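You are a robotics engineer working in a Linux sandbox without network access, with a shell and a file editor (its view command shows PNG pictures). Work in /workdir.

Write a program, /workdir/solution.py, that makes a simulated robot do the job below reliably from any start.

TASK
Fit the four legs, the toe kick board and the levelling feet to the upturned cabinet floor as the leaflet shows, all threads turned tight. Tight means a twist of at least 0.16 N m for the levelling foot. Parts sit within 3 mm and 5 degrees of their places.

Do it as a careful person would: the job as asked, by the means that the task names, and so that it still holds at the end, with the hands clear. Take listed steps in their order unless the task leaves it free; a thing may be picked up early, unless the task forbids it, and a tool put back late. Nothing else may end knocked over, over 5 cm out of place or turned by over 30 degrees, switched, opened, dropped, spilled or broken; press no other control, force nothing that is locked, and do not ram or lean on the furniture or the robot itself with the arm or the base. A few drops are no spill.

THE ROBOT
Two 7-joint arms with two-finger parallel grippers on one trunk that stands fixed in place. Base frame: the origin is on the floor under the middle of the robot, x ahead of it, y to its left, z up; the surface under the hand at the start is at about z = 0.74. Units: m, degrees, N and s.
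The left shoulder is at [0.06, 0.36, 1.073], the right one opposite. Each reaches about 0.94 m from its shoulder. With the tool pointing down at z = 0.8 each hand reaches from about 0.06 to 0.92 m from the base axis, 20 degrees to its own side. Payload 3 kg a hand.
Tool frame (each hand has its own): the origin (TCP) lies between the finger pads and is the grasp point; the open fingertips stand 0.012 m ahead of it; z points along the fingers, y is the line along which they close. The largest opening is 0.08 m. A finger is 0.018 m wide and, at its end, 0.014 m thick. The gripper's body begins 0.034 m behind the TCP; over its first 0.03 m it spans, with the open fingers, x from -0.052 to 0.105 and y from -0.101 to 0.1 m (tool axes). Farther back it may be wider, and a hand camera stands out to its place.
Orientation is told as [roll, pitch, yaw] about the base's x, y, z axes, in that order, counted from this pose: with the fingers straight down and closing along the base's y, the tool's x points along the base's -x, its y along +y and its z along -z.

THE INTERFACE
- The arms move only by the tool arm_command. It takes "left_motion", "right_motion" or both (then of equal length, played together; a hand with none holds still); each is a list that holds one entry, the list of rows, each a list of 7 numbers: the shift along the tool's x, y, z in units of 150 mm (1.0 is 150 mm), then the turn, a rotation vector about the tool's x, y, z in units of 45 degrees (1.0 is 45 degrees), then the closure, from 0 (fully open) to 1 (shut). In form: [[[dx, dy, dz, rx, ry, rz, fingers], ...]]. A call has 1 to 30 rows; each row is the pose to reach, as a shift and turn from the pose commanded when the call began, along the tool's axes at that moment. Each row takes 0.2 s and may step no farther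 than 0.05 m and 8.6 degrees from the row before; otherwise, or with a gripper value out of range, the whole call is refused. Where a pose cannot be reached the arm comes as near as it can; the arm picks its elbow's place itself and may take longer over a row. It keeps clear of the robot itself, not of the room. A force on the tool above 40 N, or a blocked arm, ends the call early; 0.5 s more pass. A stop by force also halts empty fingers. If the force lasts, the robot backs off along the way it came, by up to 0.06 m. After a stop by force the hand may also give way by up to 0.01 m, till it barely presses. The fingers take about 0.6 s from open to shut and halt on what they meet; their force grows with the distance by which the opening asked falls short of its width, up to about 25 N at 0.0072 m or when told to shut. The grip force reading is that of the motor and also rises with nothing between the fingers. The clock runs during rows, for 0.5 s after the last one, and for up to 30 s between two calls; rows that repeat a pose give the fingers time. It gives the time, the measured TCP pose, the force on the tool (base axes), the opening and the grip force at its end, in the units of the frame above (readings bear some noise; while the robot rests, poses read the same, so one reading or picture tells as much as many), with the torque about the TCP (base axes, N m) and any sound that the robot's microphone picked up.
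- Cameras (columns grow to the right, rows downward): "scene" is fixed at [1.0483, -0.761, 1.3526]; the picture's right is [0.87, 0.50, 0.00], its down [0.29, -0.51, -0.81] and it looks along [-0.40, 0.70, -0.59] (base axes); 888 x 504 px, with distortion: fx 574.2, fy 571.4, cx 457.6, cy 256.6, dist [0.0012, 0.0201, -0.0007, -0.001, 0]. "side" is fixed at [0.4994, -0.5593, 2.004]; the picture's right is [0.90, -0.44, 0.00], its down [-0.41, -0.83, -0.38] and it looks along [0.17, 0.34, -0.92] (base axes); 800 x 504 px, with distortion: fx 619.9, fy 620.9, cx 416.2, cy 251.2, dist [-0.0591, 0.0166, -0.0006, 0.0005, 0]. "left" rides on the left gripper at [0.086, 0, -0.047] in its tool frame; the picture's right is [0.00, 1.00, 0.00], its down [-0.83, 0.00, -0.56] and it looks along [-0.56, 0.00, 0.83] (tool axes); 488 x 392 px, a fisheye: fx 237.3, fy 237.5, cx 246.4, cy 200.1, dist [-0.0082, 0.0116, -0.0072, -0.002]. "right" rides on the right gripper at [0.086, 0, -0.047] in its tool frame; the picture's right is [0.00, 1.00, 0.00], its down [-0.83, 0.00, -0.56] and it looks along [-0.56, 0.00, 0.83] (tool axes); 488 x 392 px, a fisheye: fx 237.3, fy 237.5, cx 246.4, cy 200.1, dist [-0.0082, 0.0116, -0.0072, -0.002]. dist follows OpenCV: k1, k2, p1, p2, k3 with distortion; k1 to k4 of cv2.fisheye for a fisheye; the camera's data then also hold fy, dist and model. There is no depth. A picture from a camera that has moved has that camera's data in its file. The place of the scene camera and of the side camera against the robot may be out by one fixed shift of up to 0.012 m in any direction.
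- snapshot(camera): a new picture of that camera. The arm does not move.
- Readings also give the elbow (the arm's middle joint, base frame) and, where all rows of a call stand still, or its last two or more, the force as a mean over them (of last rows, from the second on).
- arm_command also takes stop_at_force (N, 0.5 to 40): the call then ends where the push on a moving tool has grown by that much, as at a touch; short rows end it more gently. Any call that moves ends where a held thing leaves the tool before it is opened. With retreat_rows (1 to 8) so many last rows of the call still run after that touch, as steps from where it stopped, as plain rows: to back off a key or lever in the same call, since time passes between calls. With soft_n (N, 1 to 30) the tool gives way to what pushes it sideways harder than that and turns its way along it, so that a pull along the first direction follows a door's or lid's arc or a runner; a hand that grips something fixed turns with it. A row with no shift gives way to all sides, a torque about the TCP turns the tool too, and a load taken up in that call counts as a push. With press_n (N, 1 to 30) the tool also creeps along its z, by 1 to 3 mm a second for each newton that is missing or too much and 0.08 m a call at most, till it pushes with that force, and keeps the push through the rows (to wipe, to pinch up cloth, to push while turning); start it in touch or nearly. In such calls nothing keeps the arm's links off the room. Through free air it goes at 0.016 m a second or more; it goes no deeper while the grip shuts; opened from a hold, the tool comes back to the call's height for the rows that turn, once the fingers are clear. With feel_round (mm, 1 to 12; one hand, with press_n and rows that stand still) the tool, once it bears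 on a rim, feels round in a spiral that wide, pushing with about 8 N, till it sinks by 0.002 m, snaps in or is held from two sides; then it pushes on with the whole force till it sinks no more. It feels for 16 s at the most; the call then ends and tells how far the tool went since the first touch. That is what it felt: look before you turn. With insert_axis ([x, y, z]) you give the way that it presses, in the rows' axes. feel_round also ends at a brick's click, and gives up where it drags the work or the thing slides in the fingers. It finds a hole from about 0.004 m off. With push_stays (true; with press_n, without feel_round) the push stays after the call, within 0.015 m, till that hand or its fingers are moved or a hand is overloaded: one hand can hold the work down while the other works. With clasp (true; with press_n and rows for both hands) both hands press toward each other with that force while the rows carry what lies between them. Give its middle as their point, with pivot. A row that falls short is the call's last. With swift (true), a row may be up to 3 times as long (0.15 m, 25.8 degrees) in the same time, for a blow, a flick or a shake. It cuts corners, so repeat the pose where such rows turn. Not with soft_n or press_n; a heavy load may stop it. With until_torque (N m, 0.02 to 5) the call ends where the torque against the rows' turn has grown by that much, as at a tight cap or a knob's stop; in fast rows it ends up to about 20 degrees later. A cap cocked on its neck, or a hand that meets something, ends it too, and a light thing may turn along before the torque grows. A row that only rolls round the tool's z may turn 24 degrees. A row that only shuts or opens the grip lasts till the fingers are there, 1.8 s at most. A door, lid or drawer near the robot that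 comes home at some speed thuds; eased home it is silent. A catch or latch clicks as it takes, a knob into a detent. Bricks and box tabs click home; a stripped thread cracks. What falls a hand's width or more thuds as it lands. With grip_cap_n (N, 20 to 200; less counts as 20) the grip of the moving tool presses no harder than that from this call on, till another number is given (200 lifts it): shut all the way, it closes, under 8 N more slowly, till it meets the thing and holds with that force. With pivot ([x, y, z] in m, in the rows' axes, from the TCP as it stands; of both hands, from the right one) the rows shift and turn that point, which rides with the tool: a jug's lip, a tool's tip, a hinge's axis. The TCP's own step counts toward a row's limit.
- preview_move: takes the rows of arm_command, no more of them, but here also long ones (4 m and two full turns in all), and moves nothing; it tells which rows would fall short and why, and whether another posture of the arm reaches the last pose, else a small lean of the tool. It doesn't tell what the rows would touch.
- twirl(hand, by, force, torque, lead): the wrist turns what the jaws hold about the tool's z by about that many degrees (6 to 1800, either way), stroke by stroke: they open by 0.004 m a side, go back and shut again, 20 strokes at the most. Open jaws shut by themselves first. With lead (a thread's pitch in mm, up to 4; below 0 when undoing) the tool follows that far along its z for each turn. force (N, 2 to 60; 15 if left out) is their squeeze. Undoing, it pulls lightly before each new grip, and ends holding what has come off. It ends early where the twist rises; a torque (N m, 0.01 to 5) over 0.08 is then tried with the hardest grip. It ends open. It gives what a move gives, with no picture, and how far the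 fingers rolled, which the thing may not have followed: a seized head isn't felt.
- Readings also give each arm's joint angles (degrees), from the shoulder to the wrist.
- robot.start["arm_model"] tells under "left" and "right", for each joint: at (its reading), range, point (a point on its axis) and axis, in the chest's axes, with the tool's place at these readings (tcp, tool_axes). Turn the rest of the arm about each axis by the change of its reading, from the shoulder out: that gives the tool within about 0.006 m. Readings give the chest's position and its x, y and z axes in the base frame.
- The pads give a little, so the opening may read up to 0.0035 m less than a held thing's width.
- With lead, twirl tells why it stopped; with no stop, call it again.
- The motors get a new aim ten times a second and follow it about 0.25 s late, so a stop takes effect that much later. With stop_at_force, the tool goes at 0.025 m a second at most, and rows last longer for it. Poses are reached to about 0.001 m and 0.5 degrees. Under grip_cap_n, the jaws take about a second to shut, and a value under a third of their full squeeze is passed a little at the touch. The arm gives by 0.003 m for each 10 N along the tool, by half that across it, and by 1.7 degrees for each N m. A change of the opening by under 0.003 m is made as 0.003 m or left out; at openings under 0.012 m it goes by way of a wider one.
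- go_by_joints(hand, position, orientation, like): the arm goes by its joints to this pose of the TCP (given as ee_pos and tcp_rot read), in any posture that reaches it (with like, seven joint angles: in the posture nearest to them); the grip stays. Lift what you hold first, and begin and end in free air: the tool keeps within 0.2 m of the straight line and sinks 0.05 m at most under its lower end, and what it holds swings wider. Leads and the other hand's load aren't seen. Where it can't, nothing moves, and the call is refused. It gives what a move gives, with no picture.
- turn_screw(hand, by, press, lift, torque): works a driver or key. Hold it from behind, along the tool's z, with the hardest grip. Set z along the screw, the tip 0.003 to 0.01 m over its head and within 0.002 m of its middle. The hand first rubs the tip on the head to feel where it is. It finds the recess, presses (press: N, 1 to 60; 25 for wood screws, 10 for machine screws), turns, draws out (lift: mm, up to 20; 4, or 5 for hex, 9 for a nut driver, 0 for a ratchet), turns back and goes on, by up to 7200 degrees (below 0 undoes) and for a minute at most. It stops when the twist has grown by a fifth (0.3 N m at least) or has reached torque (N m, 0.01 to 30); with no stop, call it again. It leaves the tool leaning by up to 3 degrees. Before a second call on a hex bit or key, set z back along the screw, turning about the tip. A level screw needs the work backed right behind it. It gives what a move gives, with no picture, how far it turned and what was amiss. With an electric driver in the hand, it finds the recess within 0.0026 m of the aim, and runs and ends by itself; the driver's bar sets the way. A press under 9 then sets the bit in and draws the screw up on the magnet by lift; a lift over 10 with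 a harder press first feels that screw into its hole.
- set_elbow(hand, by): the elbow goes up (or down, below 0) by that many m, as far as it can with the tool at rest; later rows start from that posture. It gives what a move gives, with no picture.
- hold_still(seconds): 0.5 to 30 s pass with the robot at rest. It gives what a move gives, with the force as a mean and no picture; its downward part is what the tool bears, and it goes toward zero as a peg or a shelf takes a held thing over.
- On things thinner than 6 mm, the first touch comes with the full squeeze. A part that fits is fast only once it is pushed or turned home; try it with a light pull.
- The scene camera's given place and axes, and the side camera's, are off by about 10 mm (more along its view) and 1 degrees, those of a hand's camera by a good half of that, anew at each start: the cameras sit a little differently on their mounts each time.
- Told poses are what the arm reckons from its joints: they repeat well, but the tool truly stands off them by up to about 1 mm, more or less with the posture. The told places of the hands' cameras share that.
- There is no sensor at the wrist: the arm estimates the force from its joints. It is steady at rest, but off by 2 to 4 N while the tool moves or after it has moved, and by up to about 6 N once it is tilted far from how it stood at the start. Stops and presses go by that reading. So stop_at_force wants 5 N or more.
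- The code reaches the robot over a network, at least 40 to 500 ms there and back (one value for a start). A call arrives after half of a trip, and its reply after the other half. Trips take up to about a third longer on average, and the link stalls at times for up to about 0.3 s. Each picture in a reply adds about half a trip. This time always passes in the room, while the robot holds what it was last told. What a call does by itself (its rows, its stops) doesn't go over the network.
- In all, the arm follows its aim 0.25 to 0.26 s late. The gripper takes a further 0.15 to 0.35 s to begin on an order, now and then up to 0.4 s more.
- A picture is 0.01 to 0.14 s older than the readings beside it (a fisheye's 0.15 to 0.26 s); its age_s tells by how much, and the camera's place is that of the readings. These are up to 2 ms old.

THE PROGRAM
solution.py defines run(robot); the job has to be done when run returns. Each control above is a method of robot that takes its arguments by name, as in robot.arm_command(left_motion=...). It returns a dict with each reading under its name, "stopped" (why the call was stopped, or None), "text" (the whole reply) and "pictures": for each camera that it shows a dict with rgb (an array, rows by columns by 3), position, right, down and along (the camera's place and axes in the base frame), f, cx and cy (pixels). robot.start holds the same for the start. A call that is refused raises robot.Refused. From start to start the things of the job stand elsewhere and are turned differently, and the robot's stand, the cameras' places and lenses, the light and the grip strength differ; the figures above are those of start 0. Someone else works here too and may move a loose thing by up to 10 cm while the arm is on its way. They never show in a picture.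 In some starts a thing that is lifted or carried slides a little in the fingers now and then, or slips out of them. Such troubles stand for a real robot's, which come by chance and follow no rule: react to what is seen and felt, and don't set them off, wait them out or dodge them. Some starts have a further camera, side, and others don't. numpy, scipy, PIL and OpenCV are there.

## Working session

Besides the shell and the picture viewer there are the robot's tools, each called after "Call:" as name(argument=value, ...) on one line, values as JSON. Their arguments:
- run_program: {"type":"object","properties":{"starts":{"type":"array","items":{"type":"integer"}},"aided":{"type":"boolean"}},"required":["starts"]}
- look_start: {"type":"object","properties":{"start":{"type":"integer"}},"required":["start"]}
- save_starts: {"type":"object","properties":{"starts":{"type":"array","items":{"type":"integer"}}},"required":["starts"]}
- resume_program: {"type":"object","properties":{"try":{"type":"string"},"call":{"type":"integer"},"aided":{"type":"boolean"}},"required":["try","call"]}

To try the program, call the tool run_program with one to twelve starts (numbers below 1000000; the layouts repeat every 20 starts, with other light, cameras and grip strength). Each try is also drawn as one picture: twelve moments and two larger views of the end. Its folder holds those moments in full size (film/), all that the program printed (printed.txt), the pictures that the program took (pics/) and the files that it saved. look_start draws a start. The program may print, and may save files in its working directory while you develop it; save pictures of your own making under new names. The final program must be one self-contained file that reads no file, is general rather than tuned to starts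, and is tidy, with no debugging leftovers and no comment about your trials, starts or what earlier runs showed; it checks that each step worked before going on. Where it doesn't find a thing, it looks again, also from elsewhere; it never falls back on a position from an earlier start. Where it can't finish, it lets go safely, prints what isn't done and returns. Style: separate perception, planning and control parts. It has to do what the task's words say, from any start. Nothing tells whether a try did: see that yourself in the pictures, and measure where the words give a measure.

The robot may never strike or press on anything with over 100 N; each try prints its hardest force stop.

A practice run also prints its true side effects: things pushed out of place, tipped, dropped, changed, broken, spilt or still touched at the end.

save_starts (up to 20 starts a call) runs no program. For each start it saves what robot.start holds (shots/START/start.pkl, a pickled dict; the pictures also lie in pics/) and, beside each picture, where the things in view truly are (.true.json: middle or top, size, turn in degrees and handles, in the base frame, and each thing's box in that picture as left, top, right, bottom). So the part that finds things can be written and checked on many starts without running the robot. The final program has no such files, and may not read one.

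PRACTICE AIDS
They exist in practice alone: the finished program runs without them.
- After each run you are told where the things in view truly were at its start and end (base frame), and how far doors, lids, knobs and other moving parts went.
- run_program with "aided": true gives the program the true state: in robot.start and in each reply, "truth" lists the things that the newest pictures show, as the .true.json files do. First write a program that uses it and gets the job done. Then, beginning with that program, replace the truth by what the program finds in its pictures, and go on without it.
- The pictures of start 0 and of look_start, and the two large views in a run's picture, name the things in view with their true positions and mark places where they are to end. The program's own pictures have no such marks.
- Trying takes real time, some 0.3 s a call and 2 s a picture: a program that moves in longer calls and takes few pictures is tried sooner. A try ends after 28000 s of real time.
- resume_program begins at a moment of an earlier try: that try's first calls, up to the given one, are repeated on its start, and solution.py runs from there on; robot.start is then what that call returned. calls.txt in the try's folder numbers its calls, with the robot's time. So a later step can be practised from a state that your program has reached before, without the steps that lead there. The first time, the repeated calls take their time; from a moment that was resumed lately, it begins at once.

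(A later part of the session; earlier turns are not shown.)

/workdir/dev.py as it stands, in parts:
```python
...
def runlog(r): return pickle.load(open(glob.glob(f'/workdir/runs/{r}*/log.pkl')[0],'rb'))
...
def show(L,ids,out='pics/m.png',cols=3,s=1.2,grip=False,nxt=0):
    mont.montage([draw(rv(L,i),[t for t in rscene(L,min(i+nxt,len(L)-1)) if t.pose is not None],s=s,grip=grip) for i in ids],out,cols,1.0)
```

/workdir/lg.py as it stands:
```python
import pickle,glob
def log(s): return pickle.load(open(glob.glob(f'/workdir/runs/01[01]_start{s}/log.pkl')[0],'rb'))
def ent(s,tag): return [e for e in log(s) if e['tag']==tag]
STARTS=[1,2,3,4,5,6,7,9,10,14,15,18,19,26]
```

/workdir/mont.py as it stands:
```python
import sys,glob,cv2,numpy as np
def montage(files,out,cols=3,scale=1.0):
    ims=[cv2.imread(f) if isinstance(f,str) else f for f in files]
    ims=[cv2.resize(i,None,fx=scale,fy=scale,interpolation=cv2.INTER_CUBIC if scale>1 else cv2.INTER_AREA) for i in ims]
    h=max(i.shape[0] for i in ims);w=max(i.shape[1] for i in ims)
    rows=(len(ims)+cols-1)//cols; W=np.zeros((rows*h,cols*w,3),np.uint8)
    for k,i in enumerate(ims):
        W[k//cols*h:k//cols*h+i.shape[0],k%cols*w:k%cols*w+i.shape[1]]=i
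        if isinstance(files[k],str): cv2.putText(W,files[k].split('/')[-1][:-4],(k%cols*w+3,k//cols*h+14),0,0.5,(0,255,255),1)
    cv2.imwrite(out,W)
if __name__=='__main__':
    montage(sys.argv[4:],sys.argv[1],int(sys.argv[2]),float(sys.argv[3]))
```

```bash
cd /workdir; sed 's/  */ /g; s/\[ /[/g' runs/020_start26/out.txt | cut -c1-190 | awk 'NR>20' | grep -n "" | sed -n '1,175p'
```

```text
1: 112.3 34 arm_command {'stop_at_force': 10} [0.6779, -0.2887, 0.7787] F [-0.2, 0.2, 0.8] w 0.0601 []
2: 117.9 36 arm_command {'stop_at_force': 25} [0.6202, -0.3077, 0.7783] F [3.8, 2.1, -0.8] w 0.0369 []
3: 121.5 v13 refit floor True q0.96/1 [694.9 -202.8 760.9] err[-0.1 0.2 0.9] y-89.5/-90 t0.1/0
4: 121.5 MOVE call 40 leg right cost 0.03 [650. 136.5 818.1] tilt 2 roll -70 -> [770.8 -307.3 828.8] tilt 0 roll -34 floor
5: 128.0 v14 refit rack True q0.95/1 [761.7 99.7 770.1] y0.3 t0.0
6: 128.0 v14 refit leg True q0.94/1 [656.4 134.1 798.1] err[1.4 -0.9 0.1] y0.3/-90 t0.3/0
7: 130.2 v15 refit rack True q0.96/1 [761.6 99.8 770.2] y0.3 t0.0
8: 130.2 v15 refit leg True q0.96/1 [656.4 134.2 798.1] err[1.4 -0.8 0.1] y0.3/-90 t0.2/0
9: 135.7 46 arm_command {'stop_at_force': 10} [0.6568, 0.1341, 0.8181] F [-0.7, 0.0, 0.8] w 0.0578 []
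10: 140.2 v16 held leg True q0.95/2 [656.7 133.6 830.2] err[1.7 -0.4 0.2] y0.3/-90 t0.1/0 in tool [0.2 0.2 47.8]
11: 140.2 spigot q0.83/9 [656.7 133.6 830.2] err[1.7 -0.4 0.2] y2.7/-90 t0.1/0
12: 145.7 v17 held leg True q0.97/2 [770.2 -307.1 856.8] err[1.2 -0.1 0.8] y0.6/-92 t0.2/0 in tool [0.2 0.2 47.7]
13: 145.7 v17 refit floor True q0.98/1 [695.6 -204.2 760.6] err[0.6 -1.2 0.6] y-89.5/-90 t0.1/0
14: 148.2 v18 held leg True q0.93/2 [772. -308.8 831.2] err[1. -0.8 0.2] y0.6/-92 t0.2/0 in tool [0.2 0.2 47.6]
15: 148.2 v18 refit floor True q0.96/1 [695.5 -204.2 760.5] err[0.5 -1.2 0.5] y-89.5/-90 t0.1/0
16: 152.1 55 arm_command {'stop_at_force': 10} [0.7713, -0.3077, 0.8353] F [-1.0, 3.5, 1.2] w 0.0329 []
17: 153.3 56 arm_command {'stop_at_force': 10} [0.7714, -0.3079, 0.8353] F [-1.8, 3.0, 2.6] w 0.0329 []
18: 154.8 57 arm_command {'stop_at_force': 10} [0.7716, -0.3086, 0.8281] F [-4.0, 3.3, 5.4] w 0.0329 []
19: 154.8 v19 held leg True q0.95/2 [771.5 -309. 808.5] err[1.5 -1. 0.5] y0.5/-92 t0.1/0 in tool [0.2 0.2 47.6]
20: 159.3 v20 refit floor True q0.97/1 [695.9 -204.6 760.5] err[-0.1 -1.6 0.5] y-89.6/-90 t0.1/0
21: 159.3 v20 refit leg True q0.92/1 [771.7 -309. 808. ] err[1.7 -1. 0. ] y0.4/-92 t0.3/0
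22: 159.3 MOVE call 62 leg right cost 0.84 [726. 133.9 819.5] tilt 10 roll -51 -> [621.7 -310.2 828.4] tilt 10 roll -17 floor
23: 165.0 v21 refit rack True q0.98/1 [761.7 99.2 770.1] y0.4 t0.1
24: 165.0 v21 refit leg True q0.91/1 [726.7 134. 798.4] err[1.7 -1. 0.4] y0.4/-90 t0.2/0
25: 170.5 66 arm_command {'stop_at_force': 10} [0.7265, 0.1333, 0.8178] F [-0.3, 0.4, -0.2] w 0.0569 []
26: 175.0 v22 held leg True q0.81/2 [727.9 133.5 830.8] err[1.9 -0.5 -0.2] y0.4/-90 t0.1/1 in tool [7. 0.7 46.8]
27: 175.0 spigot q0.88/9 [727.9 133.5 830.8] err[1.9 -0.5 -0.2] y0.6/-90 t0.1/1
28: 180.5 v23 held leg True q0.89/2 [622. -310.3 854.5] err[2. -0.3 0.5] y0.5/-90 t0.1/1 in tool [7. 0.7 46.7]
29: 180.5 v23 refit floor True q0.97/1 [696. -203.5 760.4] err[-0. -0.5 0.4] y-89.6/-90 t0.0/0
30: 183.0 v24 held leg True q0.91/2 [621.7 -309.2 832. ] err[1.7 -0.2 0. ] y0.5/-90 t0.1/1 in tool [7. 0.7 46.6]
31: 183.0 v24 refit floor True q0.97/1 [695.7 -203.8 760.8] err[-0.3 -0.8 0.8] y-89.6/-90 t0.1/0
32: 186.9 75 arm_command {'stop_at_force': 10} [0.6208, -0.31, 0.8347] F [0.5, 1.4, 0.2] w 0.0341 []
33: 188.2 76 arm_command {'stop_at_force': 10} [0.6213, -0.3098, 0.8347] F [1.2, 1.2, 1.0] w 0.0341 []
34: 189.6 77 arm_command {'stop_at_force': 10} [0.6208, -0.3101, 0.8277] F [0.3, 2.5, 4.0] w 0.0341 []
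35: 189.6 v25 held leg True q0.83/2 [622.1 -309.6 808.6] err[2.1 -0.6 0.6] y0.7/-90 t0.1/1 in tool [7. 0.7 46.5]
36: 194.1 v26 refit floor True q0.98/1 [696. -203.9 760.4] err[1. -0.9 0.4] y-89.6/-90 t0.0/0
37: 194.1 v26 refit leg True q0.96/1 [621.5 -309.3 808.1] err[1.5 -1.3 0.1] y0.7/-90 t0.2/0
38: 198.4 MOVE call 83 leg left cost 0.01 [796.3 133.9 819.3] tilt 0 roll 33 -> [620.4 -99.4 828.4] tilt 0 roll 55 floor
39: 203.8 v27 refit rack True q0.99/1 [760.2 100.1 770.1] y-0.3 t0.0
40: 203.8 v27 refit leg True q0.95/1 [795.7 134.9 798.2] err[0.7 -0.1 0.2] y-0.3/-90 t0.4/0
41: 209.2 87 arm_command {'stop_at_force': 10} [0.7958, 0.1354, 0.8181] F [0.8, 0.5, 0.1] w 0.058 []
42: 213.7 v28 held leg True q0.91/2 [796.2 134.8 830.5] err[0.2 -0.2 0.5] y-0.4/-90 t0.3/0 in tool [-0.2 -0.4 47.7]
43: 213.7 spigot q0.76/9 [796.2 134.8 830.5] err[0.2 -0.2 0.5] y-4.3/-90 t0.3/0
44: 218.2 v29 held leg True q0.96/2 [619.9 -98.9 856. ] err[0.9 0.1 -0. ] y0.0/-86 t0.1/0 in tool [-0.2 -0.4 47.7]
45: 218.2 v29 refit floor True q0.98/1 [695.2 -203.4 760.3] err[0.2 -0.4 0.3] y-90.4/-90 t0.0/0
46: 220.7 v30 held leg True q0.97/2 [621.6 -98.1 831. ] err[0.6 -0.1 0. ] y0.1/-86 t0.2/1 in tool [-0.2 -0.4 47.6]
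47: 220.7 v30 refit floor True q0.96/1 [695.3 -203.3 760.2] err[0.3 -0.3 0.2] y-90.4/-90 t0.1/0
48: 224.6 96 arm_command {'stop_at_force': 10} [0.6207, -0.098, 0.8405] F [-0.7, 0.1, 1.9] w 0.0341 ['stopped in row 3 (left hand): FORCE; t']
49: 225.8 97 arm_command {'stop_at_force': 14} [0.6208, -0.098, 0.8404] F [-3.5, 1.1, 10.8] w 0.0341 []
50: 227.3 98 arm_command {'stop_at_force': 10} [0.6211, -0.0981, 0.8404] F [-1.7, -0.4, -0.4] w 0.0341 ['stopped in row 2 (left hand): FORCE; t']
51: 228.6 99 arm_command {'stop_at_force': 14} [0.6214, -0.0981, 0.8402] F [-4.6, 1.2, 9.1] w 0.0341 []
52: 230.0 100 arm_command {'stop_at_force': 10} [0.6215, -0.0982, 0.8403] F [0.5, 0.2, 1.5] w 0.0341 ['stopped in row 2 (left hand): FORCE; t']
53: 231.5 101 arm_command {'stop_at_force': 14} [0.6216, -0.0982, 0.8402] F [1.1, 0.3, 0.4] w 0.0341 ['stopped in row 2 (left hand): FORCE; t']
54: 231.5 v31 held leg True q0.93/2 [622. -98.9 820.8] err[1. -0.9 -0.2] y-0.6/-86 t0.4/1 in tool [-0.2 -0.3 47.5]
55: 233.9 v32 held leg True q0.96/2 [621.1 -97. 831.4] err[1.1 0. 0.4] y-0.1/-86 t0.3/0 in tool [-0.2 -0.3 47.5]
56: 233.9 v32 refit floor True q0.96/1 [695.1 -203.3 760.3] err[0.1 -0.3 0.3] y-90.5/-90 t0.1/0
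57: 238.0 106 arm_command {'stop_at_force': 10} [0.6213, -0.0983, 0.8401] F [-2.2, -0.5, 0.1] w 0.0341 ['stopped in row 3 (left hand): FORCE; t']
58: 239.3 107 arm_command {'stop_at_force': 14} [0.6213, -0.0982, 0.8401] F [-3.4, -0.6, 8.7] w 0.0341 []
59: 240.5 108 arm_command {'stop_at_force': 10} [0.6212, -0.0981, 0.8401] F [-3.7, 0.1, 16.6] w 0.0341 []
60: 241.9 109 arm_command {'stop_at_force': 10} [0.6213, -0.0978, 0.8403] F [-0.4, -0.7, 3.0] w 0.0341 ['stopped in row 2 (left hand): FORCE; t']
61: 243.4 110 arm_command {'stop_at_force': 14} [0.6216, -0.098, 0.8403] F [-1.3, -1.7, -0.1] w 0.0341 ['stopped in row 2 (left hand): FORCE; t']
62: 243.4 v33 held leg True q0.93/2 [622. -98.6 821.4] err[1. -0.6 0.4] y-0.1/-86 t0.3/1 in tool [-0.2 -0.3 47.4]
63: 245.9 v34 held leg True q0.96/2 [620.5 -96.8 831.3] err[1.5 -0.8 0.3] y-0.6/-87 t0.6/1 in tool [-0.2 -0.3 47.3]
64: 245.9 v34 refit floor True q0.95/1 [695.3 -203.2 760.3] err[0.3 -0.2 0.3] y-90.4/-90 t0.1/0
65: 250.0 115 arm_command {'stop_at_force': 10} [0.6213, -0.0979, 0.8402] F [-0.6, 0.8, 1.4] w 0.0341 ['stopped in row 3 (left hand): FORCE; t']
66: 251.3 116 arm_command {'stop_at_force': 14} [0.6214, -0.098, 0.8402] F [-1.8, 2.0, 8.7] w 0.0341 []
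67: 252.8 117 arm_command {'stop_at_force': 10} [0.6215, -0.098, 0.8402] F [-1.1, 0.5, 1.5] w 0.0341 ['stopped in row 2 (left hand): FORCE; t']
68: 254.1 118 arm_command {'stop_at_force': 14} [0.6214, -0.098, 0.8401] F [-1.3, 1.9, 9.3] w 0.0341 []
69: 255.5 119 arm_command {'stop_at_force': 10} [0.6216, -0.0982, 0.8402] F [-0.7, -0.4, 1.0] w 0.0341 ['stopped in row 2 (left hand): FORCE; t']
70: 257.0 120 arm_command {'stop_at_force': 14} [0.6215, -0.0982, 0.8403] F [0.4, 0.2, -1.9] w 0.0341 ['stopped in row 2 (left hand): FORCE; t']
71: 257.0 v35 held leg True q0.94/2 [622.2 -98.8 821.2] err[1.2 -0.8 0.2] y-0.1/-86 t0.2/1 in tool [-0.2 -0.3 47.3]
72: 259.4 v36 held leg True q0.96/2 [620.4 -96.9 831.3] err[1.4 0.1 0.3] y-0.7/-87 t0.6/1 in tool [-0.2 -0.3 47.3]
73: 259.4 v36 refit floor True q0.94/1 [695.1 -203.3 760.2] err[0.1 -0.3 0.2] y-90.4/-90 t0.1/0
74: 263.4 125 arm_command {'stop_at_force': 10} [0.6215, -0.0981, 0.84] F [-1.2, 0.9, 2.4] w 0.0341 ['stopped in row 3 (left hand): FORCE; t']
75: 264.6 126 arm_command {'stop_at_force': 14} [0.6213, -0.0981, 0.84] F [-1.9, 1.9, 9.8] w 0.0341 []
76: 265.9 127 arm_command {'stop_at_force': 10} [0.6215, -0.0982, 0.84] F [-3.7, 2.6, 18.6] w 0.0341 []
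77: 267.3 128 arm_command {'stop_at_force': 10} [0.6218, -0.0984, 0.84] F [1.7, 0.6, -0.9] w 0.0341 ['stopped in row 2 (left hand): FORCE; t']
78: 268.8 129 arm_command {'stop_at_force': 14} [0.6216, -0.0984, 0.84] F [-1.3, 0.1, 2.0] w 0.0341 ['stopped in row 2 (left hand): FORCE; t']
79: 268.8 v37 held leg True q0.94/2 [622.3 -98.7 821.1] err[1.3 -0.7 0.1] y-0.2/-87 t0.1/1 in tool [-0.2 -0.3 47.2]
80: 271.3 PRINT Trying again: the leg would not go in
81: 271.3 v38 held leg True q0.96/2 [619.9 -96.9 831.3] err[0.9 0.1 0.3] y-0.2/-87 t0.6/1 in tool [-0.2 -0.3 47.2]
82: 275.4 v39 held leg True q0.96/2 [656.1 135.8 845.1] err[1.1 -0.2 1.1] y-0.5/-87 t0.1/1 in tool [-0.1 -0.2 47.2]
83: 275.4 v39 refit rack True q0.97/1 [760.6 99. 769.9] y-0.3 t0.0
84: 277.8 v40 held leg True q0.94/2 [655.6 134.9 821. ] err[1.6 -0.1 1. ] y-0.5/-87 t0.3/0 in tool [-0.1 -0.2 47.2]
85: 277.8 v40 refit rack True q0.92/1 [760.5 98.9 770. ] y-0.4 t0.0
86: 281.7 138 arm_command {'stop_at_force': 10} [0.6557, 0.1347, 0.8241] F [0.4, -0.1, -1.1] w 0.0341 []
87: 282.9 139 arm_command {'stop_at_force': 10} [0.6551, 0.1354, 0.8237] F [2.8, 0.0, -1.4] w 0.0341 []
88: 284.4 140 arm_command {'stop_at_force': 10} [0.656, 0.1351, 0.8176] F [-1.9, 0.2, 4.1] w 0.0341 []
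89: 284.4 v41 held leg True q0.96/2 [656.8 134.6 798.5] err[0.8 -0.4 0.5] y-0.5/-87 t0.5/0 in tool [-0.1 -0.2 47.2]
90: 289.1 v42 refit rack True q0.97/1 [760.3 98.8 769.7] y-0.4 t0.0
91: 289.1 v42 refit leg True q0.95/1 [656.2 135.3 797.9] err[0.2 0.3 -0.1] y-0.5/-87 t0.3/0
92: 294.4 MOVE call 146 leg right cost 0.00 [656.3 135.3 817.9] tilt 0 roll -55 -> [770.9 -98.9 828.2] tilt 0 roll -36 floor
93: 301.3 v43 refit rack True q0.97/1 [762.1 99.9 770. ] y0.4 t0.0
94: 301.3 v43 refit leg True q0.97/1 [657.2 134.7 798.3] err[1.2 -0.3 0.3] y0.4/-87 t0.2/0
95: 306.9 151 arm_command {'stop_at_force': 10} [0.6578, 0.1346, 0.8182] F [-0.9, 0.0, -0.1] w 0.058 []
96: 311.3 v44 held leg True q0.96/2 [657.9 134. 830. ] err[1.9 0. -0. ] y0.4/-87 t0.1/1 in tool [0.5 0.3 48. ]
97: 311.3 spigot q0.86/9 [657.9 134. 830. ] err[1.9 0. -0. ] y3.5/-87 t0.1/1
98: 315.6 v45 held leg True q0.95/2 [769.6 -99.1 855.5] err[1.6 -0.1 0.5] y-0.6/-91 t0.2/1 in tool [0.5 0.3 47.9]
99: 315.6 v45 refit floor True q0.98/1 [697.6 -204.4 760. ] err[2.6 -1.4 -0. ] y-89.6/-90 t0.0/0
100: 318.3 v46 held leg True q0.96/2 [772.3 -99.4 831.2] err[2.3 -0.4 0.2] y0.3/-90 t0.3/1 in tool [0.6 0.3 47.8]
101: 318.3 v46 refit floor True q0.99/1 [697.9 -204.4 760. ] err[2.9 -1.4 -0. ] y-89.6/-90 t0.0/0
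102: 322.1 160 arm_command {'stop_at_force': 10} [0.7726, -0.0988, 0.8346] F [0.1, -0.6, 0.7] w 0.0341 []
103: 323.4 161 arm_command {'stop_at_force': 10} [0.7731, -0.0988, 0.8352] F [-1.1, -0.4, -0.3] w 0.0341 []
104: 324.9 162 arm_command {'stop_at_force': 10} [0.7724, -0.0987, 0.8283] F [-2.6, 0.9, 5.7] w 0.0339 []
105: 324.9 v47 held leg True q0.89/2 [772.4 -99.1 808.6] err[1.4 -0.1 0.6] y0.5/-90 t0.1/1 in tool [0.6 0.3 47.7]
106: 329.4 v48 refit floor True q0.99/1 [697.8 -204.5 760. ] err[2.8 -1.5 -0. ] y-89.6/-90 t0.0/0
107: 329.4 v48 refit leg True q0.94/1 [772.1 -99. 808.1] err[1.1 -1. 0.1] y0.6/-90 t0.4/0
108: 334.8 MOVE call 168 leg left cost 1.07 [867.3 136.7 821.1] tilt 15 roll 46 -> [621.3 -99.8 831. ] tilt 15 roll 73 floor
109: 340.0 v49 refit rack True q0.97/1 [759.6 101. 769.8] y-0.5 t0.0
110: 340.0 v49 refit leg True q0.94/1 [865.5 135. 797.5] err[0.5 0. -0.5] y-0.5/-90 t0.6/0
111: 345.6 172 arm_command {'stop_at_force': 10} [0.8649, 0.1352, 0.8198] F [0.4, 0.4, -0.3] w 0.058 []
112: 350.1 v50 held leg True q0.90/2 [865.8 134.9 829.4] err[0.8 -0.1 -0.6] y-0.4/-90 t0.6/0 in tool [12.3 0.1 48.6]
113: 350.1 spigot q0.77/9 [865.8 134.9 829.4] err[0.8 -0.1 -0.6] y-1.9/-90 t0.6/0
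114: 354.8 v51 held leg True q0.93/2 [622.3 -100. 854.4] err[0.3 -0. -0.6] y0.4/-88 t0.2/0 in tool [12.3 0.1 48.5]
115: 354.8 v51 refit floor True q0.97/1 [695. -203.1 759.7] err[0. -0.1 -0.3] y-90.4/-90 t0.1/0
116: 357.3 v52 held leg True q0.93/2 [621. -97.6 831.5] err[1. 0.4 0.5] y-0.5/-89 t0.3/1 in tool [12.3 0.1 48.4]
117: 357.3 v52 refit floor True q0.97/1 [695.1 -203.1 760.1] err[0.1 -0.1 0.1] y-90.4/-90 t0.1/0
118: 361.2 181 arm_command {'stop_at_force': 10} [0.6205, -0.0978, 0.8371] F [-1.5, 1.0, 0.9] w 0.0329 []
119: 362.4 182 arm_command {'stop_at_force': 10} [0.6197, -0.0972, 0.8367] F [0.1, -1.1, -0.1] w 0.0329 []
120: 363.8 183 arm_command {'stop_at_force': 10} [0.6204, -0.0973, 0.83] F [-0.4, -0.3, 3.6] w 0.0329 []
121: 363.8 v53 held leg True q0.89/2 [621. -97.7 808.4] err[1. 0.3 0.4] y-0.5/-89 t0.2/0 in tool [12.2 0.1 48.3]
122: 368.1 v54 refit floor True q0.98/1 [694.7 -203. 759.8] err[-0.3 -0. -0.2] y-90.4/-90 t0.1/0
123: 368.1 v54 refit leg True q0.93/1 [621.2 -97.6 807.8] err[0.2 0.4 -0.2] y-0.5/-89 t0.2/0
124: 368.1 INSPECT
125: 391.8 v58 refit floor True q0.96/1 [696.4 -203. 760. ] err[1.4 0. 0. ] y-89.6/-90 t0.1/0
126: 391.8 v58 refit leg True q0.88/1 [772.6 -307.9 808.1] err[2.6 0.1 0.1] y0.4/-92 t0.9/0
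127: 391.8 misfit 0.26 [0.2 -0.8 -0.1]
128: 391.8 v58 refit leg True q0.97/1 [621.5 -308.6 807.7] err[1.5 -0.6 -0.3] y0.7/-90 t0.5/0
129: 391.8 misfit 0.29 [-0.9 -0.1 -0.3]
130: 391.8 v58 refit leg True q0.91/1 [772. -96.8 807.2] err[1. 1.2 -0.8] y0.6/-90 t0.4/0
131: 391.8 misfit 0.43 [1.1 0.6 -0.9]
132: 391.8 v58 refit leg True q0.92/1 [621.1 -97.7 807.8] err[0.1 0.3 -0.2] y0.3/-89 t0.9/0
133: 391.8 misfit 0.42 [0.9 0.9 -0.1]
134: 391.8 MOVE call 197 board right cost 1.22 [653. -539.5 793.3] tilt 15 roll 67 -> [883.5 -230.6 784.5] tilt 15 roll -55 table
135: 398.4 v59 refit board False q0.34/1 [757.8 -525.9 795.9] err[-2.2 -52.9 1.9] y-118.4/180 t179.2/0
136: 398.4 PRINT Trying again: the board is not where it was
137: 398.4 FIND board
138: 420.0 v63 refit floor True q0.97/1 [693.9 -203. 759.8] err[-1.1 -0. -0.2] y-89.6/-90 t0.1/0
139: 420.0 v63 refit rack True q0.83/1 [759.3 104.4 770.2] y-0.4 t0.0
140: 420.0 v63 search board True q0.92/24 [760.5 -472.2 793.9] err[0.5 0.8 -0.1] y-179.7/180 t0.1/0 
141: 420.0 MOVE call 209 board right cost 0.16 [760.7 -500.4 817.6] tilt 0 roll -33 -> [809. -202.2 827.7] tilt 0 roll 34 floor
142: 432.9 v64 refit holder True q0.85/1 [760.4 -501.4 740.3] y0.4 t0.0
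143: 432.9 v64 refit board True q0.94/1 [759.9 -473.9 795.5] err[-0.1 -0.9 1.5] y-179.6/180 t0.9/0
144: 438.3 213 arm_command {'stop_at_force': 10} [0.7602, -0.5014, 0.8201] F [-1.2, -0.6, 0.8] w 0.0399 []
145: 442.3 v65 held board True q0.90/2 [759.9 -474.5 832.9] err[-0.1 -0.5 0.9] y-179.1/-180 t0.7/1 in tool [-0.3 -0.3 25.8]
146: 445.9 217 arm_command {} [0.774, -0.4129, 0.9589] F [0.2, -1.4, 1.1] w 0.0 ['heard: thud', 'stopped in row 10 (right hand): the held thing left the tool; the commanded pose is now the measu
147: 445.9 PRINT Trying again: the board left the fingers
148: 449.4 FIND board
149: 468.2 v69 refit floor True q0.89/1 [694.6 -203.4 759.9] err[-0.4 -0.4 -0.1] y-89.6/-90 t0.0/0
150: 468.2 v69 refit rack True q0.95/1 [757.9 102.3 770.1] y-0.2 t0.0
151: 468.2 v69 search board False q0.52/24 [761.2 -388.6 932.9] err[-17.8 52.4 159.9] y-152.3/-172 t0.5/64 
152: 495.7 v73 refit floor True q0.91/1 [693.9 -202.6 759.7] err[-1.1 0.4 -0.3] y-89.6/-90 t0.1/0
153: 495.7 v73 refit rack True q0.89/1 [756.8 104.3 770.2] y-0.1 t0.0
154: 495.7 v73 search board False q0.35/24 [761.2 -388.6 932.9] err[-17.8 52.4 159.9] y-152.3/-172 t0.5/64 
155: 523.2 v77 refit floor True q0.93/1 [695.6 -204.3 760. ] err[0.6 -1.3 -0. ] y-89.7/-90 t0.0/0
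156: 523.2 v77 refit rack True q0.94/1 [758.6 100.3 770. ] y0.3 t0.0
157: 523.2 v77 search board False q0.37/24 [761.2 -388.6 932.9] err[-17.8 52.4 159.9] y-152.3/-172 t0.5/64 
158: 551.2 v81 refit floor True q0.91/1 [696.5 -203.2 760.2] err[1.5 -0.2 0.2] y-89.6/-90 t0.0/0
159: 551.2 v81 refit rack True q0.99/1 [759.1 101.6 769.5] y0.4 t0.0
160: 551.2 v81 search board True q0.89/24 [781.1 -437.9 774.8] err[2.1 3.1 1.8] y8.4/-172 t116.4/64 
161: 580.3 v85 search board True q0.94/22 [779.8 -441.1 772.1] err[0.8 -0.1 -0.9] y8.6/-172 t115.9/64 
162: 580.3 MOVE call 264 DRAG board right [796. -413.5 833.8] [821.9 -428.5 833.8]
163: 599.8 267 arm_command {'stop_at_force': 8} [0.7964, -0.4133, 0.8364] F [-0.2, 1.0, 0.4] w 0.0163 ['stopped in row 5 (right hand): FORCE; ']
164: 602.3 268 arm_command {'press_n': 7} [0.8223, -0.4284, 0.8257] F [-1.4, -0.6, 0.9] w 0.0163 []
165: 604.3 FIND board
166: 620.6 v89 refit floor True q0.92/1 [694.4 -203.3 759.9] err[-0.6 -0.3 -0.1] y-89.6/-90 t0.1/0
167: 620.6 v89 refit rack True q0.91/1 [758. 103.8 770.3] y-0.1 t0.0
168: 620.6 v89 search board True q0.97/24 [785.2 -478.7 772.7] err[1.2 0.3 -0.3] y164.4/164 t63.9/64 
169: 620.6 MOVE call 278 board right cost 5.41 [788.6 -466.3 810.1] tilt 28 roll -61 -> [809.4 -202.5 827.9] tilt 0 roll 34 floor
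170: 632.4 v90 refit board True q0.99/1 [785.7 -479.5 773.1] err[1.7 -0.5 0.1] y164.5/164 t64.1/64
171: 637.8 282 arm_command {'stop_at_force': 10} [0.7893, -0.4672, 0.8103] F [-0.2, -0.9, 1.4] w 0.0688 []
172: 642.4 v91 held board True q0.93/2 [791.4 -455.5 810.5] err[0.4 -0.5 1.5] y165.2/165 t28.3/28 in tool [0.6 -0.3 24.7]
173: 645.3 286 arm_command {} [0.7894, -0.4691, 0.9515] F [0.4, -0.9, -0.6] w 0.0 ['stopped in row 6 (right hand): the held thing left the tool; the commanded pose is now the measured one']
174: 645.3 PRINT Trying again: the board left the fingers
175: 648.8 FIND board
```

View /workdir/runs/020_start26/film.png

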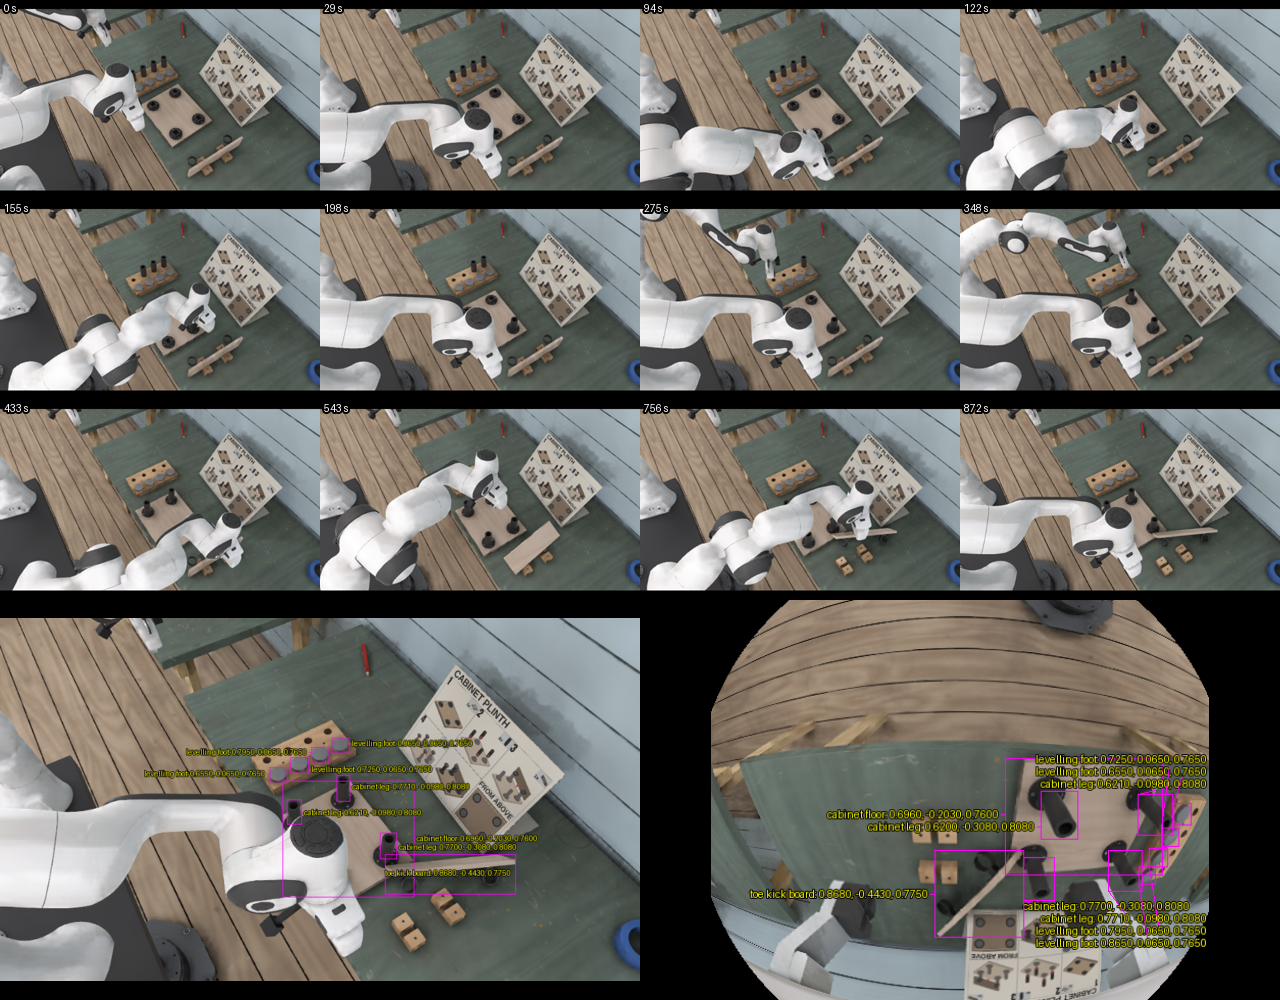

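```bash
cd /workdir
head -20 runs/020_start26/out.txt | sed 's/  */ /g; s/\[ /[/g' | cut -c1-170; tail -n +195 runs/020_start26/out.txt | grep -v refit| sed 's/  */ /g; s/\[ /[/g' | cut -c1-170; echo; grep -n -A14 "left the tool" runs/020_start14/out.txt | sed 's/  */ /g; s/\[ /[/g' | cut -c1-170; echo; grep -A70 -m1 TIGHTEN runs/020_start15/out.txt | grep -v "stop_at" | sed 's/  */ /g; s/\[ /[/g' | cut -c1-200; for s in 14 15 3; do grep -E "spigot" runs/020_start$s/out.txt | sed 's/  */ /g' | awk '{print $3,$(NF-1)}' | tr '\n' ';'; grep -E "search" runs/020_start$s/out.txt | sed 's/  */ /g'| cut -c1-120; done
```

```text
 20.0 v3 search floor True q0.99/6 [746.9 -178.2 760.4] err[0.9 0.8 0.4] y-86.2/-87 t0.0/0 [-5.9 1.5 7.6]
 50.3 v7 search floor True q0.99/6 [745.5 -179.2 760. ] err[-0.5 -0.2 -0. ] y-87.1/-87 t0.1/0 [4. 1.6 -3.6]
 50.3 v7 search rack True q0.84/6 [761.1 99.3 769.9] y-0.4 t0.1 
 50.3 v7 search board True q0.72/21 [757.8 -525.9 795.9] err[-2.2 -52.9 1.9] y-118.4/180 t179.2/0 
 50.3 v7 refit leg True q0.77/1 [655. 136.9 797.8] err[0. 1.9 -0.2] y-0.4/-90 t2.0/0
 50.3 v7 refit leg True q0.73/1 [725.7 133.9 799.2] err[0.7 -1.1 1.2] y-0.4/-90 t0.8/0
 50.3 v7 refit leg True q0.75/1 [796.1 133.5 799.1] err[1.1 -1.5 1.1] y-0.4/-90 t0.3/0
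 50.3 v7 refit leg True q0.77/1 [867.4 134.3 798.1] err[2.4 -0.7 0.1] y-0.4/-90 t0.4/0
 50.3 v7 refit foot True q0.87/1 [656.1 64.6 764. ] err[1.1 -0.4 -1. ] y-0.4/-90 t0.7/0
 50.3 v7 refit foot True q0.91/1 [725.7 64. 764.2] err[0.7 -1. -0.8] y-0.4/-90 t0.9/0
 50.3 v7 refit foot True q0.91/1 [795.1 63.8 764.4] err[0.1 -1.2 -0.6] y-0.4/-90 t0.9/0
 50.3 v7 refit foot True q0.88/1 [865.3 63.5 764.7] err[0.3 -1.5 -0.3] y-0.4/-90 t0.0/0
 50.3 v7 refit holder False q0.11/1 [757.4 -497.9 795.5] y-118.4 t179.2
 50.3 v7 search holder False q0.47/4 [757.4 -497.9 795.5] y-118.4 t179.2 
 50.3 FIND holder
 99.2 v11 refit floor True q0.97/1 [744.1 -178.1 760. ] err[-1.9 0.9 0. ] y-86.2/-87 t0.1/0
 99.2 v11 refit rack True q0.86/1 [757.2 100.3 770.1] y0.6 t0.0
 99.2 v11 search holder True q0.73/7 [760.7 -500.4 739.6] y0.4 t0.0 
 99.2 MOVE call 30 floor right cost 0.25 [676.2 -287.9 777.7] tilt 0 roll -48 -> [619.1 -308.1 778. ] tilt 0 roll -50 table
 106.7 v12 refit floor True q0.96/1 [745.5 -178.8 760.7] err[-0.5 0.2 0.7] y-86.2/-87 t0.1/0
 648.8 FIND board
 666.6 v95 search board True q0.89/24 [826.3 -428. 771.6] err[0.3 1. -0.4] y-23.4/156 t48.9/131 
 693.6 v99 search board True q0.94/22 [826.8 -428.8 772.3] err[0.8 0.2 0.3] y156.4/156 t131.3/131 
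 693.6 MOVE call 306 DRAG board right [822. -439.8 839.9] [837. -465.8 839.9]
 707.5 308 arm_command {'stop_at_force': 8} [0.8221, -0.44, 0.8402] F [-1.6, -0.7, 1.8] w 0.0157 ['stopped in row 5 (right hand): FORCE; ']
 710.0 309 arm_command {'press_n': 7} [0.8377, -0.4646, 0.8402] F [-1.7, 1.8, 6.3] w 0.0157 []
 712.1 FIND board
 732.9 v103 search board True q0.93/24 [846.6 -446.9 774.5] err[0.6 0.1 0.5] y168.6/157 t144.1/144 
 732.9 MOVE call 320 DRAG board right [724.5 -396.5 851.4] [739.5 -422.4 851.4]
 747.0 322 arm_command {'stop_at_force': 8} [0.7248, -0.3967, 0.8533] F [-0.6, -0.3, -0.4] w 0.0161 ['stopped in row 5 (right hand): FORCE; ']
 749.5 323 arm_command {'press_n': 7} [0.7397, -0.4227, 0.8403] F [-0.6, 2.1, 0.5] w 0.0161 []
 751.6 FIND board
 772.7 v107 search board True q0.93/24 [862. -443.9 774.9] err[1. 0.1 -0.1] y167.9/156 t144.2/144 
 772.7 MOVE call 334 DRAG board right [739.8 -389.3 852.6] [739.8 -419.3 852.6]
 787.5 336 arm_command {'stop_at_force': 8} [0.7393, -0.3892, 0.8543] F [0.2, -0.6, 0.3] w 0.0157 ['stopped in row 4 (right hand): FORCE; ']
 790.1 337 arm_command {'press_n': 7} [0.7388, -0.4196, 0.8382] F [-2.1, 0.5, 0.4] w 0.0159 []
 792.1 FIND board
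 813.2 v111 search board True q0.92/24 [866.9 -443.3 774.9] err[0.9 -0.3 -0.1] y167.2/155 t144.2/144 
 813.2 348 preview_move {} None F None w None ['right hand would fall short: row 5, 6, 7, 8, 9, 10, 11, 12, 13, 14, 15, 16, 17, 18, 19, 20 (row 5: joint 7 at its end (1']
 813.2 MOVE call 349 DRAG board right [745.4 -387.1 852.7] [730.4 -413.1 852.7]
 828.0 351 arm_command {'stop_at_force': 8} [0.7451, -0.3875, 0.8539] F [-1.4, -1.5, 1.7] w 0.016 ['stopped in row 5 (right hand): FORCE; ']
 830.5 352 arm_command {'press_n': 7} [0.7298, -0.4127, 0.84] F [1.7, 0.6, 1.2] w 0.016 []
 832.6 FIND board
 853.0 v115 search board True q0.91/24 [868.5 -442.9 775. ] err[0.5 0.1 0. ] y168.0/156 t144.3/144 
 853.0 363 preview_move {} None F None w None ['right hand would fall short: row 5, 6, 7, 8, 9, 10, 11, 12, 13, 14, 15, 16, 17, 18, 19, 20 (row 5: joint 7 at its end (1']
 853.0 364 preview_move {} None F None w None ['right hand would fall short: row 5, 6, 7, 8, 9, 10, 11, 12, 13, 14, 15, 16, 17, 18, 19, 20 (row 5: joint 7 at its end (1']
 853.0 365 preview_move {} None F None w None ['right hand would fall short: row 5, 6, 7, 8, 9, 10, 11, 12, 13, 14, 15, 16, 17, 18, 19, 20 (row 5: joint 7 at its end (1']
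 853.0 366 preview_move {} None F None w None ['right hand would fall short: row 5, 6, 7, 8, 9, 10, 11, 12, 13, 14, 15, 16, 17, 18, 19, 20 (row 5: joint 7 at its end (1']
 853.0 367 preview_move {} None F None w None ['right hand would fall short: row 5, 6, 7, 8, 9, 10, 11, 12, 13, 14, 15, 16, 17, 18, 19, 20 (row 5: joint 7 at its end (1']
 853.0 368 preview_move {} None F None w None ['right hand would fall short: row 5, 6, 7, 8, 9, 10, 11, 12, 13, 14, 15, 16, 17, 18, 19, 20 (row 5: joint 7 at its end (1']
 853.0 369 preview_move {} None F None w None ['right hand would fall short: row 5, 6, 7, 8, 9, 10, 11, 12, 13, 14, 15, 16, 17, 18, 19, 20 (row 5: joint 7 at its end (1']
 853.0 370 preview_move {} None F None w None ['right hand would fall short: row 5, 6, 7, 8, 9, 10, 11, 12, 13, 14, 15, 16, 17, 18, 19, 20 (row 5: joint 7 at its end (1']
 853.0 371 preview_move {} None F None w None ['right hand would fall short: row 5, 6, 7, 8, 9, 10, 11, 12, 13, 14, 15, 16, 17, 18, 19, 20 (row 5: joint 7 at its end (1']
 853.0 372 preview_move {} None F None w None ['right hand would fall short: row 5, 6, 7, 8, 9, 10, 11, 12, 13, 14, 15, 16, 17, 18, 19, 20 (row 5: joint 7 at its end (1']
 853.0 373 preview_move {} None F None w None ['right hand would fall short: row 5, 6, 7, 8, 9, 10, 11, 12, 13, 14, 15, 16, 17, 18, 19, 20 (row 5: joint 7 at its end (1']
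 853.0 374 preview_move {} None F None w None ['right hand would fall short: row 5, 6, 7, 8, 9, 10, 11, 12, 13, 14, 15, 16, 17, 18, 19, 20 (row 5: joint 7 at its end (1']
 853.0 PRINT Not done, since a part lies where no hand can take it: 1 x board, 4 x foot
 871.3 END cpu 134

123: 297.0 167 arm_command {} [0.6534, 0.0654, 0.8827] F [-1.8, 0.1, -0.1] w 0.0381 ['stopped in row 4 (right hand): the held thing left the tool; the commanded pose is n
124- 297.0 PRINT Trying again: the foot left the fingers
125- 300.5 FIND foot
126- 320.9 v53 refit floor True q0.97/1 [695.1 -218.8 760.1] err[-1.9 -0.8 0.1] y-90.1/-90 t0.1/0
127- 320.9 v53 refit rack True q0.85/1 [759.7 98.1 770.6] y-0.4 t0.1
128- 320.9 v53 search foot True q0.95/17 [655.2 63. 765. ] err[-0.8 -2. 0. ] y-175.8/-76 t2.9/0 
129- 329.1 MOVE call 180 foot right cost 0.10 [654.5 63.8 783.9] tilt 0 roll -51 -> [768.8 -324.1 878.4] tilt 1 roll -48 leg
130- 334.6 v54 refit rack True q0.99/1 [759.5 99.5 770.5] y-0.4 t0.1
131- 334.6 v54 refit foot True q0.92/1 [654.8 65. 764.5] err[-1.2 -0. -0.5] y-0.4/-76 t1.3/0
132- 339.1 184 arm_command {'stop_at_force': 10} [0.6546, 0.0657, 0.7836] F [0.3, -1.0, -2.4] w 0.0742 []
133- 342.8 v55 held foot True q0.96/2 [655.5 66. 802.9] err[-0.5 1. -0.1] y-0.3/-76 t0.3/0 in tool [-2.1 0.1 13.9]
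134- 348.1 v56 held foot True q0.65/32 [769.7 -324.4 901. ] err[0.7 1.6 0. ] y-30.3/-106 t1.3/2 in tool [-2.1 0.1 14. ]
135- 348.1 v56 refit floor True q0.98/1 [698.3 -216.6 760. ] err[1.3 1.4 -0. ] y-90.2/-90 t0.1/0
136- 348.1 v56 refit leg True q0.88/1 [775.2 -324.4 808.3] err[2.2 -0.4 -0.7] y-0.3/-90 t2.1/3
137- 350.1 v57 held foot True q0.73/2 [775.4 -325.7 877.3] err[0.4 1.3 -0.7] y-30.3/-106 t2.3/2 in tool [-2.1 0.1 14. ]

 429.6 TIGHTEN
 440.5 v74 refit floor True q0.98/1 [706.4 -219.3 761. ] err[0.4 0.7 1. ] y-95.1/-95 t0.1/0
 440.5 v74 refit foot True q0.73/1 [622.6 -317. 859.6] err[0.6 -0. -0.4] y-34.9/-125 t1.9/0
 499.5 255 twirl {'hand': 'right', 'by': 720, 'force': 20, 'torque': 0.3, 'lead': 4.0} [0.6227, -0.3177, 0.8695] F [-0.3, -1.5, 1.7] w 0.0735 ['fingers rolled: 720.0', 'strokes: 6']
 540.6 256 twirl {'hand': 'right', 'by': 720, 'force': 20, 'torque': 0.3, 'lead': 4.0} [0.6233, -0.3176, 0.8655] F [-0.4, -1.1, 0.5] w 0.0735 ['fingers rolled: 355.0', 'strokes: 5', 'stopped: the twis
 542.4 v75 refit floor True q0.94/1 [706.1 -218.4 760.8] err[0.1 1.6 0.8] y-95.1/-95 t0.0/0
 542.4 v75 refit foot True q0.83/1 [622. -317. 848.1] err[0. 1. 0.1] y-34.9/-125 t2.4/0
 542.4 TIGHTEN
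 545.6 v76 refit floor True q0.95/1 [706.6 -219.8 761.4] err[0.6 0.2 1.4] y-95.0/-95 t0.1/0
 545.6 v76 refit foot True q0.62/1 [771.4 -331.6 860.8] err[-0.6 -0.6 0.8] y-35.2/-125 t1.0/0
 604.4 263 twirl {'hand': 'right', 'by': 720, 'force': 20, 'torque': 0.3, 'lead': 4.0} [0.7716, -0.3311, 0.8713] F [0.1, 0.4, 1.6] w 0.0735 ['fingers rolled: 720.0', 'strokes: 6']
 645.1 264 twirl {'hand': 'right', 'by': 720, 'force': 20, 'torque': 0.3, 'lead': 4.0} [0.7724, -0.3311, 0.8676] F [-1.1, -0.2, 1.2] w 0.0735 ['fingers rolled: 361.0', 'strokes: 5', 'stopped: the twis
 646.9 v77 refit floor True q0.98/1 [706.4 -218.8 761.3] err[0.4 1.2 1.3] y-95.0/-95 t0.0/0
 646.9 v77 refit foot True q0.70/1 [771.7 -330.5 848.3] err[-0.3 0.5 0.3] y-35.1/-124 t1.9/0
 646.9 TIGHTEN
 650.3 v78 refit floor True q0.96/1 [707.3 -218.4 760.6] err[1.3 1.6 0.6] y-95.1/-95 t0.0/0
 650.3 v78 refit foot True q0.79/1 [641.8 -107.6 860.6] err[-0.2 1.4 0.6] y-35.6/-126 t1.4/0
 709.1 271 twirl {'hand': 'right', 'by': 720, 'force': 20, 'torque': 0.3, 'lead': 4.0} [0.6418, -0.1082, 0.8711] F [-0.1, 0.1, 0.6] w 0.0735 ['fingers rolled: 720.0', 'strokes: 6']
 749.4 272 twirl {'hand': 'right', 'by': 720, 'force': 20, 'torque': 0.3, 'lead': 4.0} [0.6429, -0.1083, 0.8677] F [1.3, -1.5, 0.7] w 0.0735 ['fingers rolled: 371.0', 'strokes: 5', 'stopped: the twist
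 751.2 v79 refit floor True q0.92/1 [706.7 -217.8 760.5] err[0.7 2.2 0.5] y-95.2/-95 t0.0/0
 751.2 v79 refit foot True q0.89/1 [641.4 -107.2 848.4] err[-0.6 0.8 0.4] y-35.7/-125 t0.8/0
 751.2 TIGHTEN
 754.4 v80 refit floor True q0.92/1 [707.4 -219.1 760.6] err[1.4 0.9 0.6] y-95.1/-95 t0.0/0
 754.4 v80 refit foot True q0.70/1 [790.6 -121.5 860.4] err[-0.4 0.5 0.4] y-5.2/-98 t0.9/0
 812.6 279 twirl {'hand': 'right', 'by': 720, 'force': 20, 'torque': 0.3, 'lead': 4.0} [0.7906, -0.1221, 0.8719] F [0.2, 0.5, 1.0] w 0.0732 ['fingers rolled: 720.0', 'strokes: 6']
 852.7 280 twirl {'hand': 'right', 'by': 720, 'force': 20, 'torque': 0.3, 'lead': 4.0} [0.7921, -0.122, 0.8681] F [0.1, 1.2, -1.1] w 0.0732 ['fingers rolled: 351.0', 'strokes: 5', 'stopped: the twist 
 854.5 v81 refit floor True q0.91/1 [706.7 -218.4 760.6] err[0.7 1.6 0.6] y-95.0/-95 t0.1/0
 854.5 v81 refit foot True q0.75/1 [790.4 -121.2 848.3] err[-0.6 1.8 0.3] y-5.1/-99 t1.2/0
 854.5 INSPECT
 872.4 v85 refit floor True q0.96/1 [706.2 -218.8 761.3] err[0.2 1.2 1.3] y-95.1/-95 t0.1/0
 872.4 v85 refit foot True q0.88/1 [622.3 -316.9 848.4] err[0.3 1.1 0.4] y-34.9/-125 t0.9/0
 872.4 misfit 0.19 [0.1 -0.1 -0.7]
 872.4 v85 refit foot True q0.60/1 [771.3 -329.5 848.1] err[-0.7 1.5 0.1] y-35.3/-124 t1.2/0
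 872.4 misfit 0.25 [-0.2 0.6 -0.8]
 872.4 v85 refit foot True q0.82/1 [641. -108.5 848.7] err[-1. -0.5 0.7] y-35.6/-125 t0.3/0
 872.4 misfit 0.33 [0. -1. -0.4]
 872.4 v85 refit foot True q0.66/1 [789.6 -122.2 848.6] err[-1.4 0.8 0.6] y-5.2/-99 t1.2/0
 872.4 misfit 0.46 [-0.7 -1.2 -0.4]
 877.5 END cpu 38
q0.67/9 y3.0/-90;q0.48/9 y-0.6/-90;q0.74/9 y-4.4/-91;q0.88/9 y-1.6/-90; 17.1 v3 search floor True q0.99/6 [ 742.3 -222.2 760.3] err[ 0.3 -1.2 0.3] y-72.2/-72 t0.1/0 [ 1.9 -1.6 8.9]
 42.2 v7 search floor True q0.98/6 [ 741.2 -223. 760.6] err[-0.8 -2. 0.6] y-72.1/-72 t0.2/0 [ 0.9 -3.8 -8.2]
 42.2 v7 search rack True q0.95/6 [761.9 98.6 769.9] y-0.2 t0.1 
 42.2 v7 search board True q0.84/21 [ 758. -473.7 794.7] err[-2. -0.7 0.7] y179.4/180 t0.2/0 
 320.9 v53 search foot True q0.95/17 [655.2 63. 765. ] err[-0.8 -2. 0. ] y-175.8/-76 t2.9/0 
q0.80/9 y0.1/-90;q0.79/9 y-0.6/-90;q0.79/9 y-1.3/-90;q0.89/9 y-1.4/-90; 17.9 v3 search floor True q0.98/6 [ 767. -200. 760.8] err[0. 1. 0.8] y-113.8/-114 t0.0/0 [-1.6 3.8 7.1]
 43.5 v7 search floor True q0.97/6 [ 767.1 -201.2 761.1] err[ 0.1 -0.2 1.1] y-113.9/-114 t0.0/0 [-2.1 0.5 -4.4]
 43.5 v7 search rack True q0.97/6 [759.4 100. 770.7] y0.2 t0.1 
 43.5 v7 search board True q0.88/21 [ 760.3 -470.7 795.3] err[0.3 2.3 1.3] y-180.0/180 t0.1/0 
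q0.86/9 y1.0/-90;q0.88/9 y1.2/-90;q0.79/9 y3.4/-90;q0.76/9 y-1.8/-90; 18.1 v3 search floor True q0.99/6 [ 763.3 -151.1 760.2] err[-0.7 1.9 0.2] y-101.8/-103 t0.1/0 [-4.8 -5.5 4. ]
 43.9 v7 search floor True q0.98/6 [ 765.2 -151.9 760.7] err[1.2 1.1 0.7] y-102.4/-103 t0.1/0 [-0.2 0.6 -2.2]
 43.9 v7 search rack True q0.73/6 [759.8 101.2 770.1] y0.2 t0.1 
 43.9 v7 search board True q0.85/21 [ 761.6 -468.3 795.3] err[1.6 4.7 1.3] y-179.6/180 t0.2/0 
```

```bash
cd /workdir && cat t11.py t9.py; python - <<'EOF'
from dev import *
L=runlog('020_start26')
mont.montage([L[i]['pic']['rgb'][...,::-1] for i in (66,67,68,69,0,1)],'pics/m.png',3,1.0)
L=runlog('020_start15'); show(L,[76,82,83,84,85],'pics/m2.png',3,1.2,nxt=1)
EOF
```

```text
from ev import *
ims=[]
for a in sys.argv[1:]:
    r,i,kind=a.split(':'); i=int(i); L,sc,V=scene_at(r,i); th=[t for t in sc.things if t.kind==kind and t.lost][0]
    print(sc.search(V,th,[th.pose]),terr(L,i,th)); c=transform(th.pose,CEN[kind]); h=50 if kind!='board' else 150; s=4 if h==50 else 4/3
    for v in V:
        u=v.project(c).astype(int); x,y=np.clip(u-h,0,[488-2*h,392-2*h]); x,y=int(x*s),int(y*s)
        ims.append(draw(v,sc.known(),[th],s=s)[y:y+399,x:x+399])
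mont.montage(ims,'pics/m.png',4,1)
from dev import *
import sys
ims=[]
for a in sys.argv[1:]:
    r,i,c=a.split(':'); L=runlog(r); c=np.array([float(x) for x in c.split(',')])
    row=[];row2=[]
    for k in range(int(i)-3,int(i)+1):
        v=rv(L,k); u=v.project(c).astype(int); x,y=np.clip(u-60,0,[368,272])
        im=(255*(v.rgb[y:y+120,x:x+120]/255.)**.6).astype('uint8')[...,::-1]
        row.append(cv2.resize(im,None,fx=3,fy=3,interpolation=cv2.INTER_CUBIC))
        row2.append(cv2.cvtColor(cv2.resize(np.uint8(240*v.likeness('black')[y:y+120,x:x+120]),None,fx=3,fy=3),cv2.COLOR_GRAY2BGR))
    ims+=row+row2
mont.montage(ims,'pics/m.png',4,1)
```

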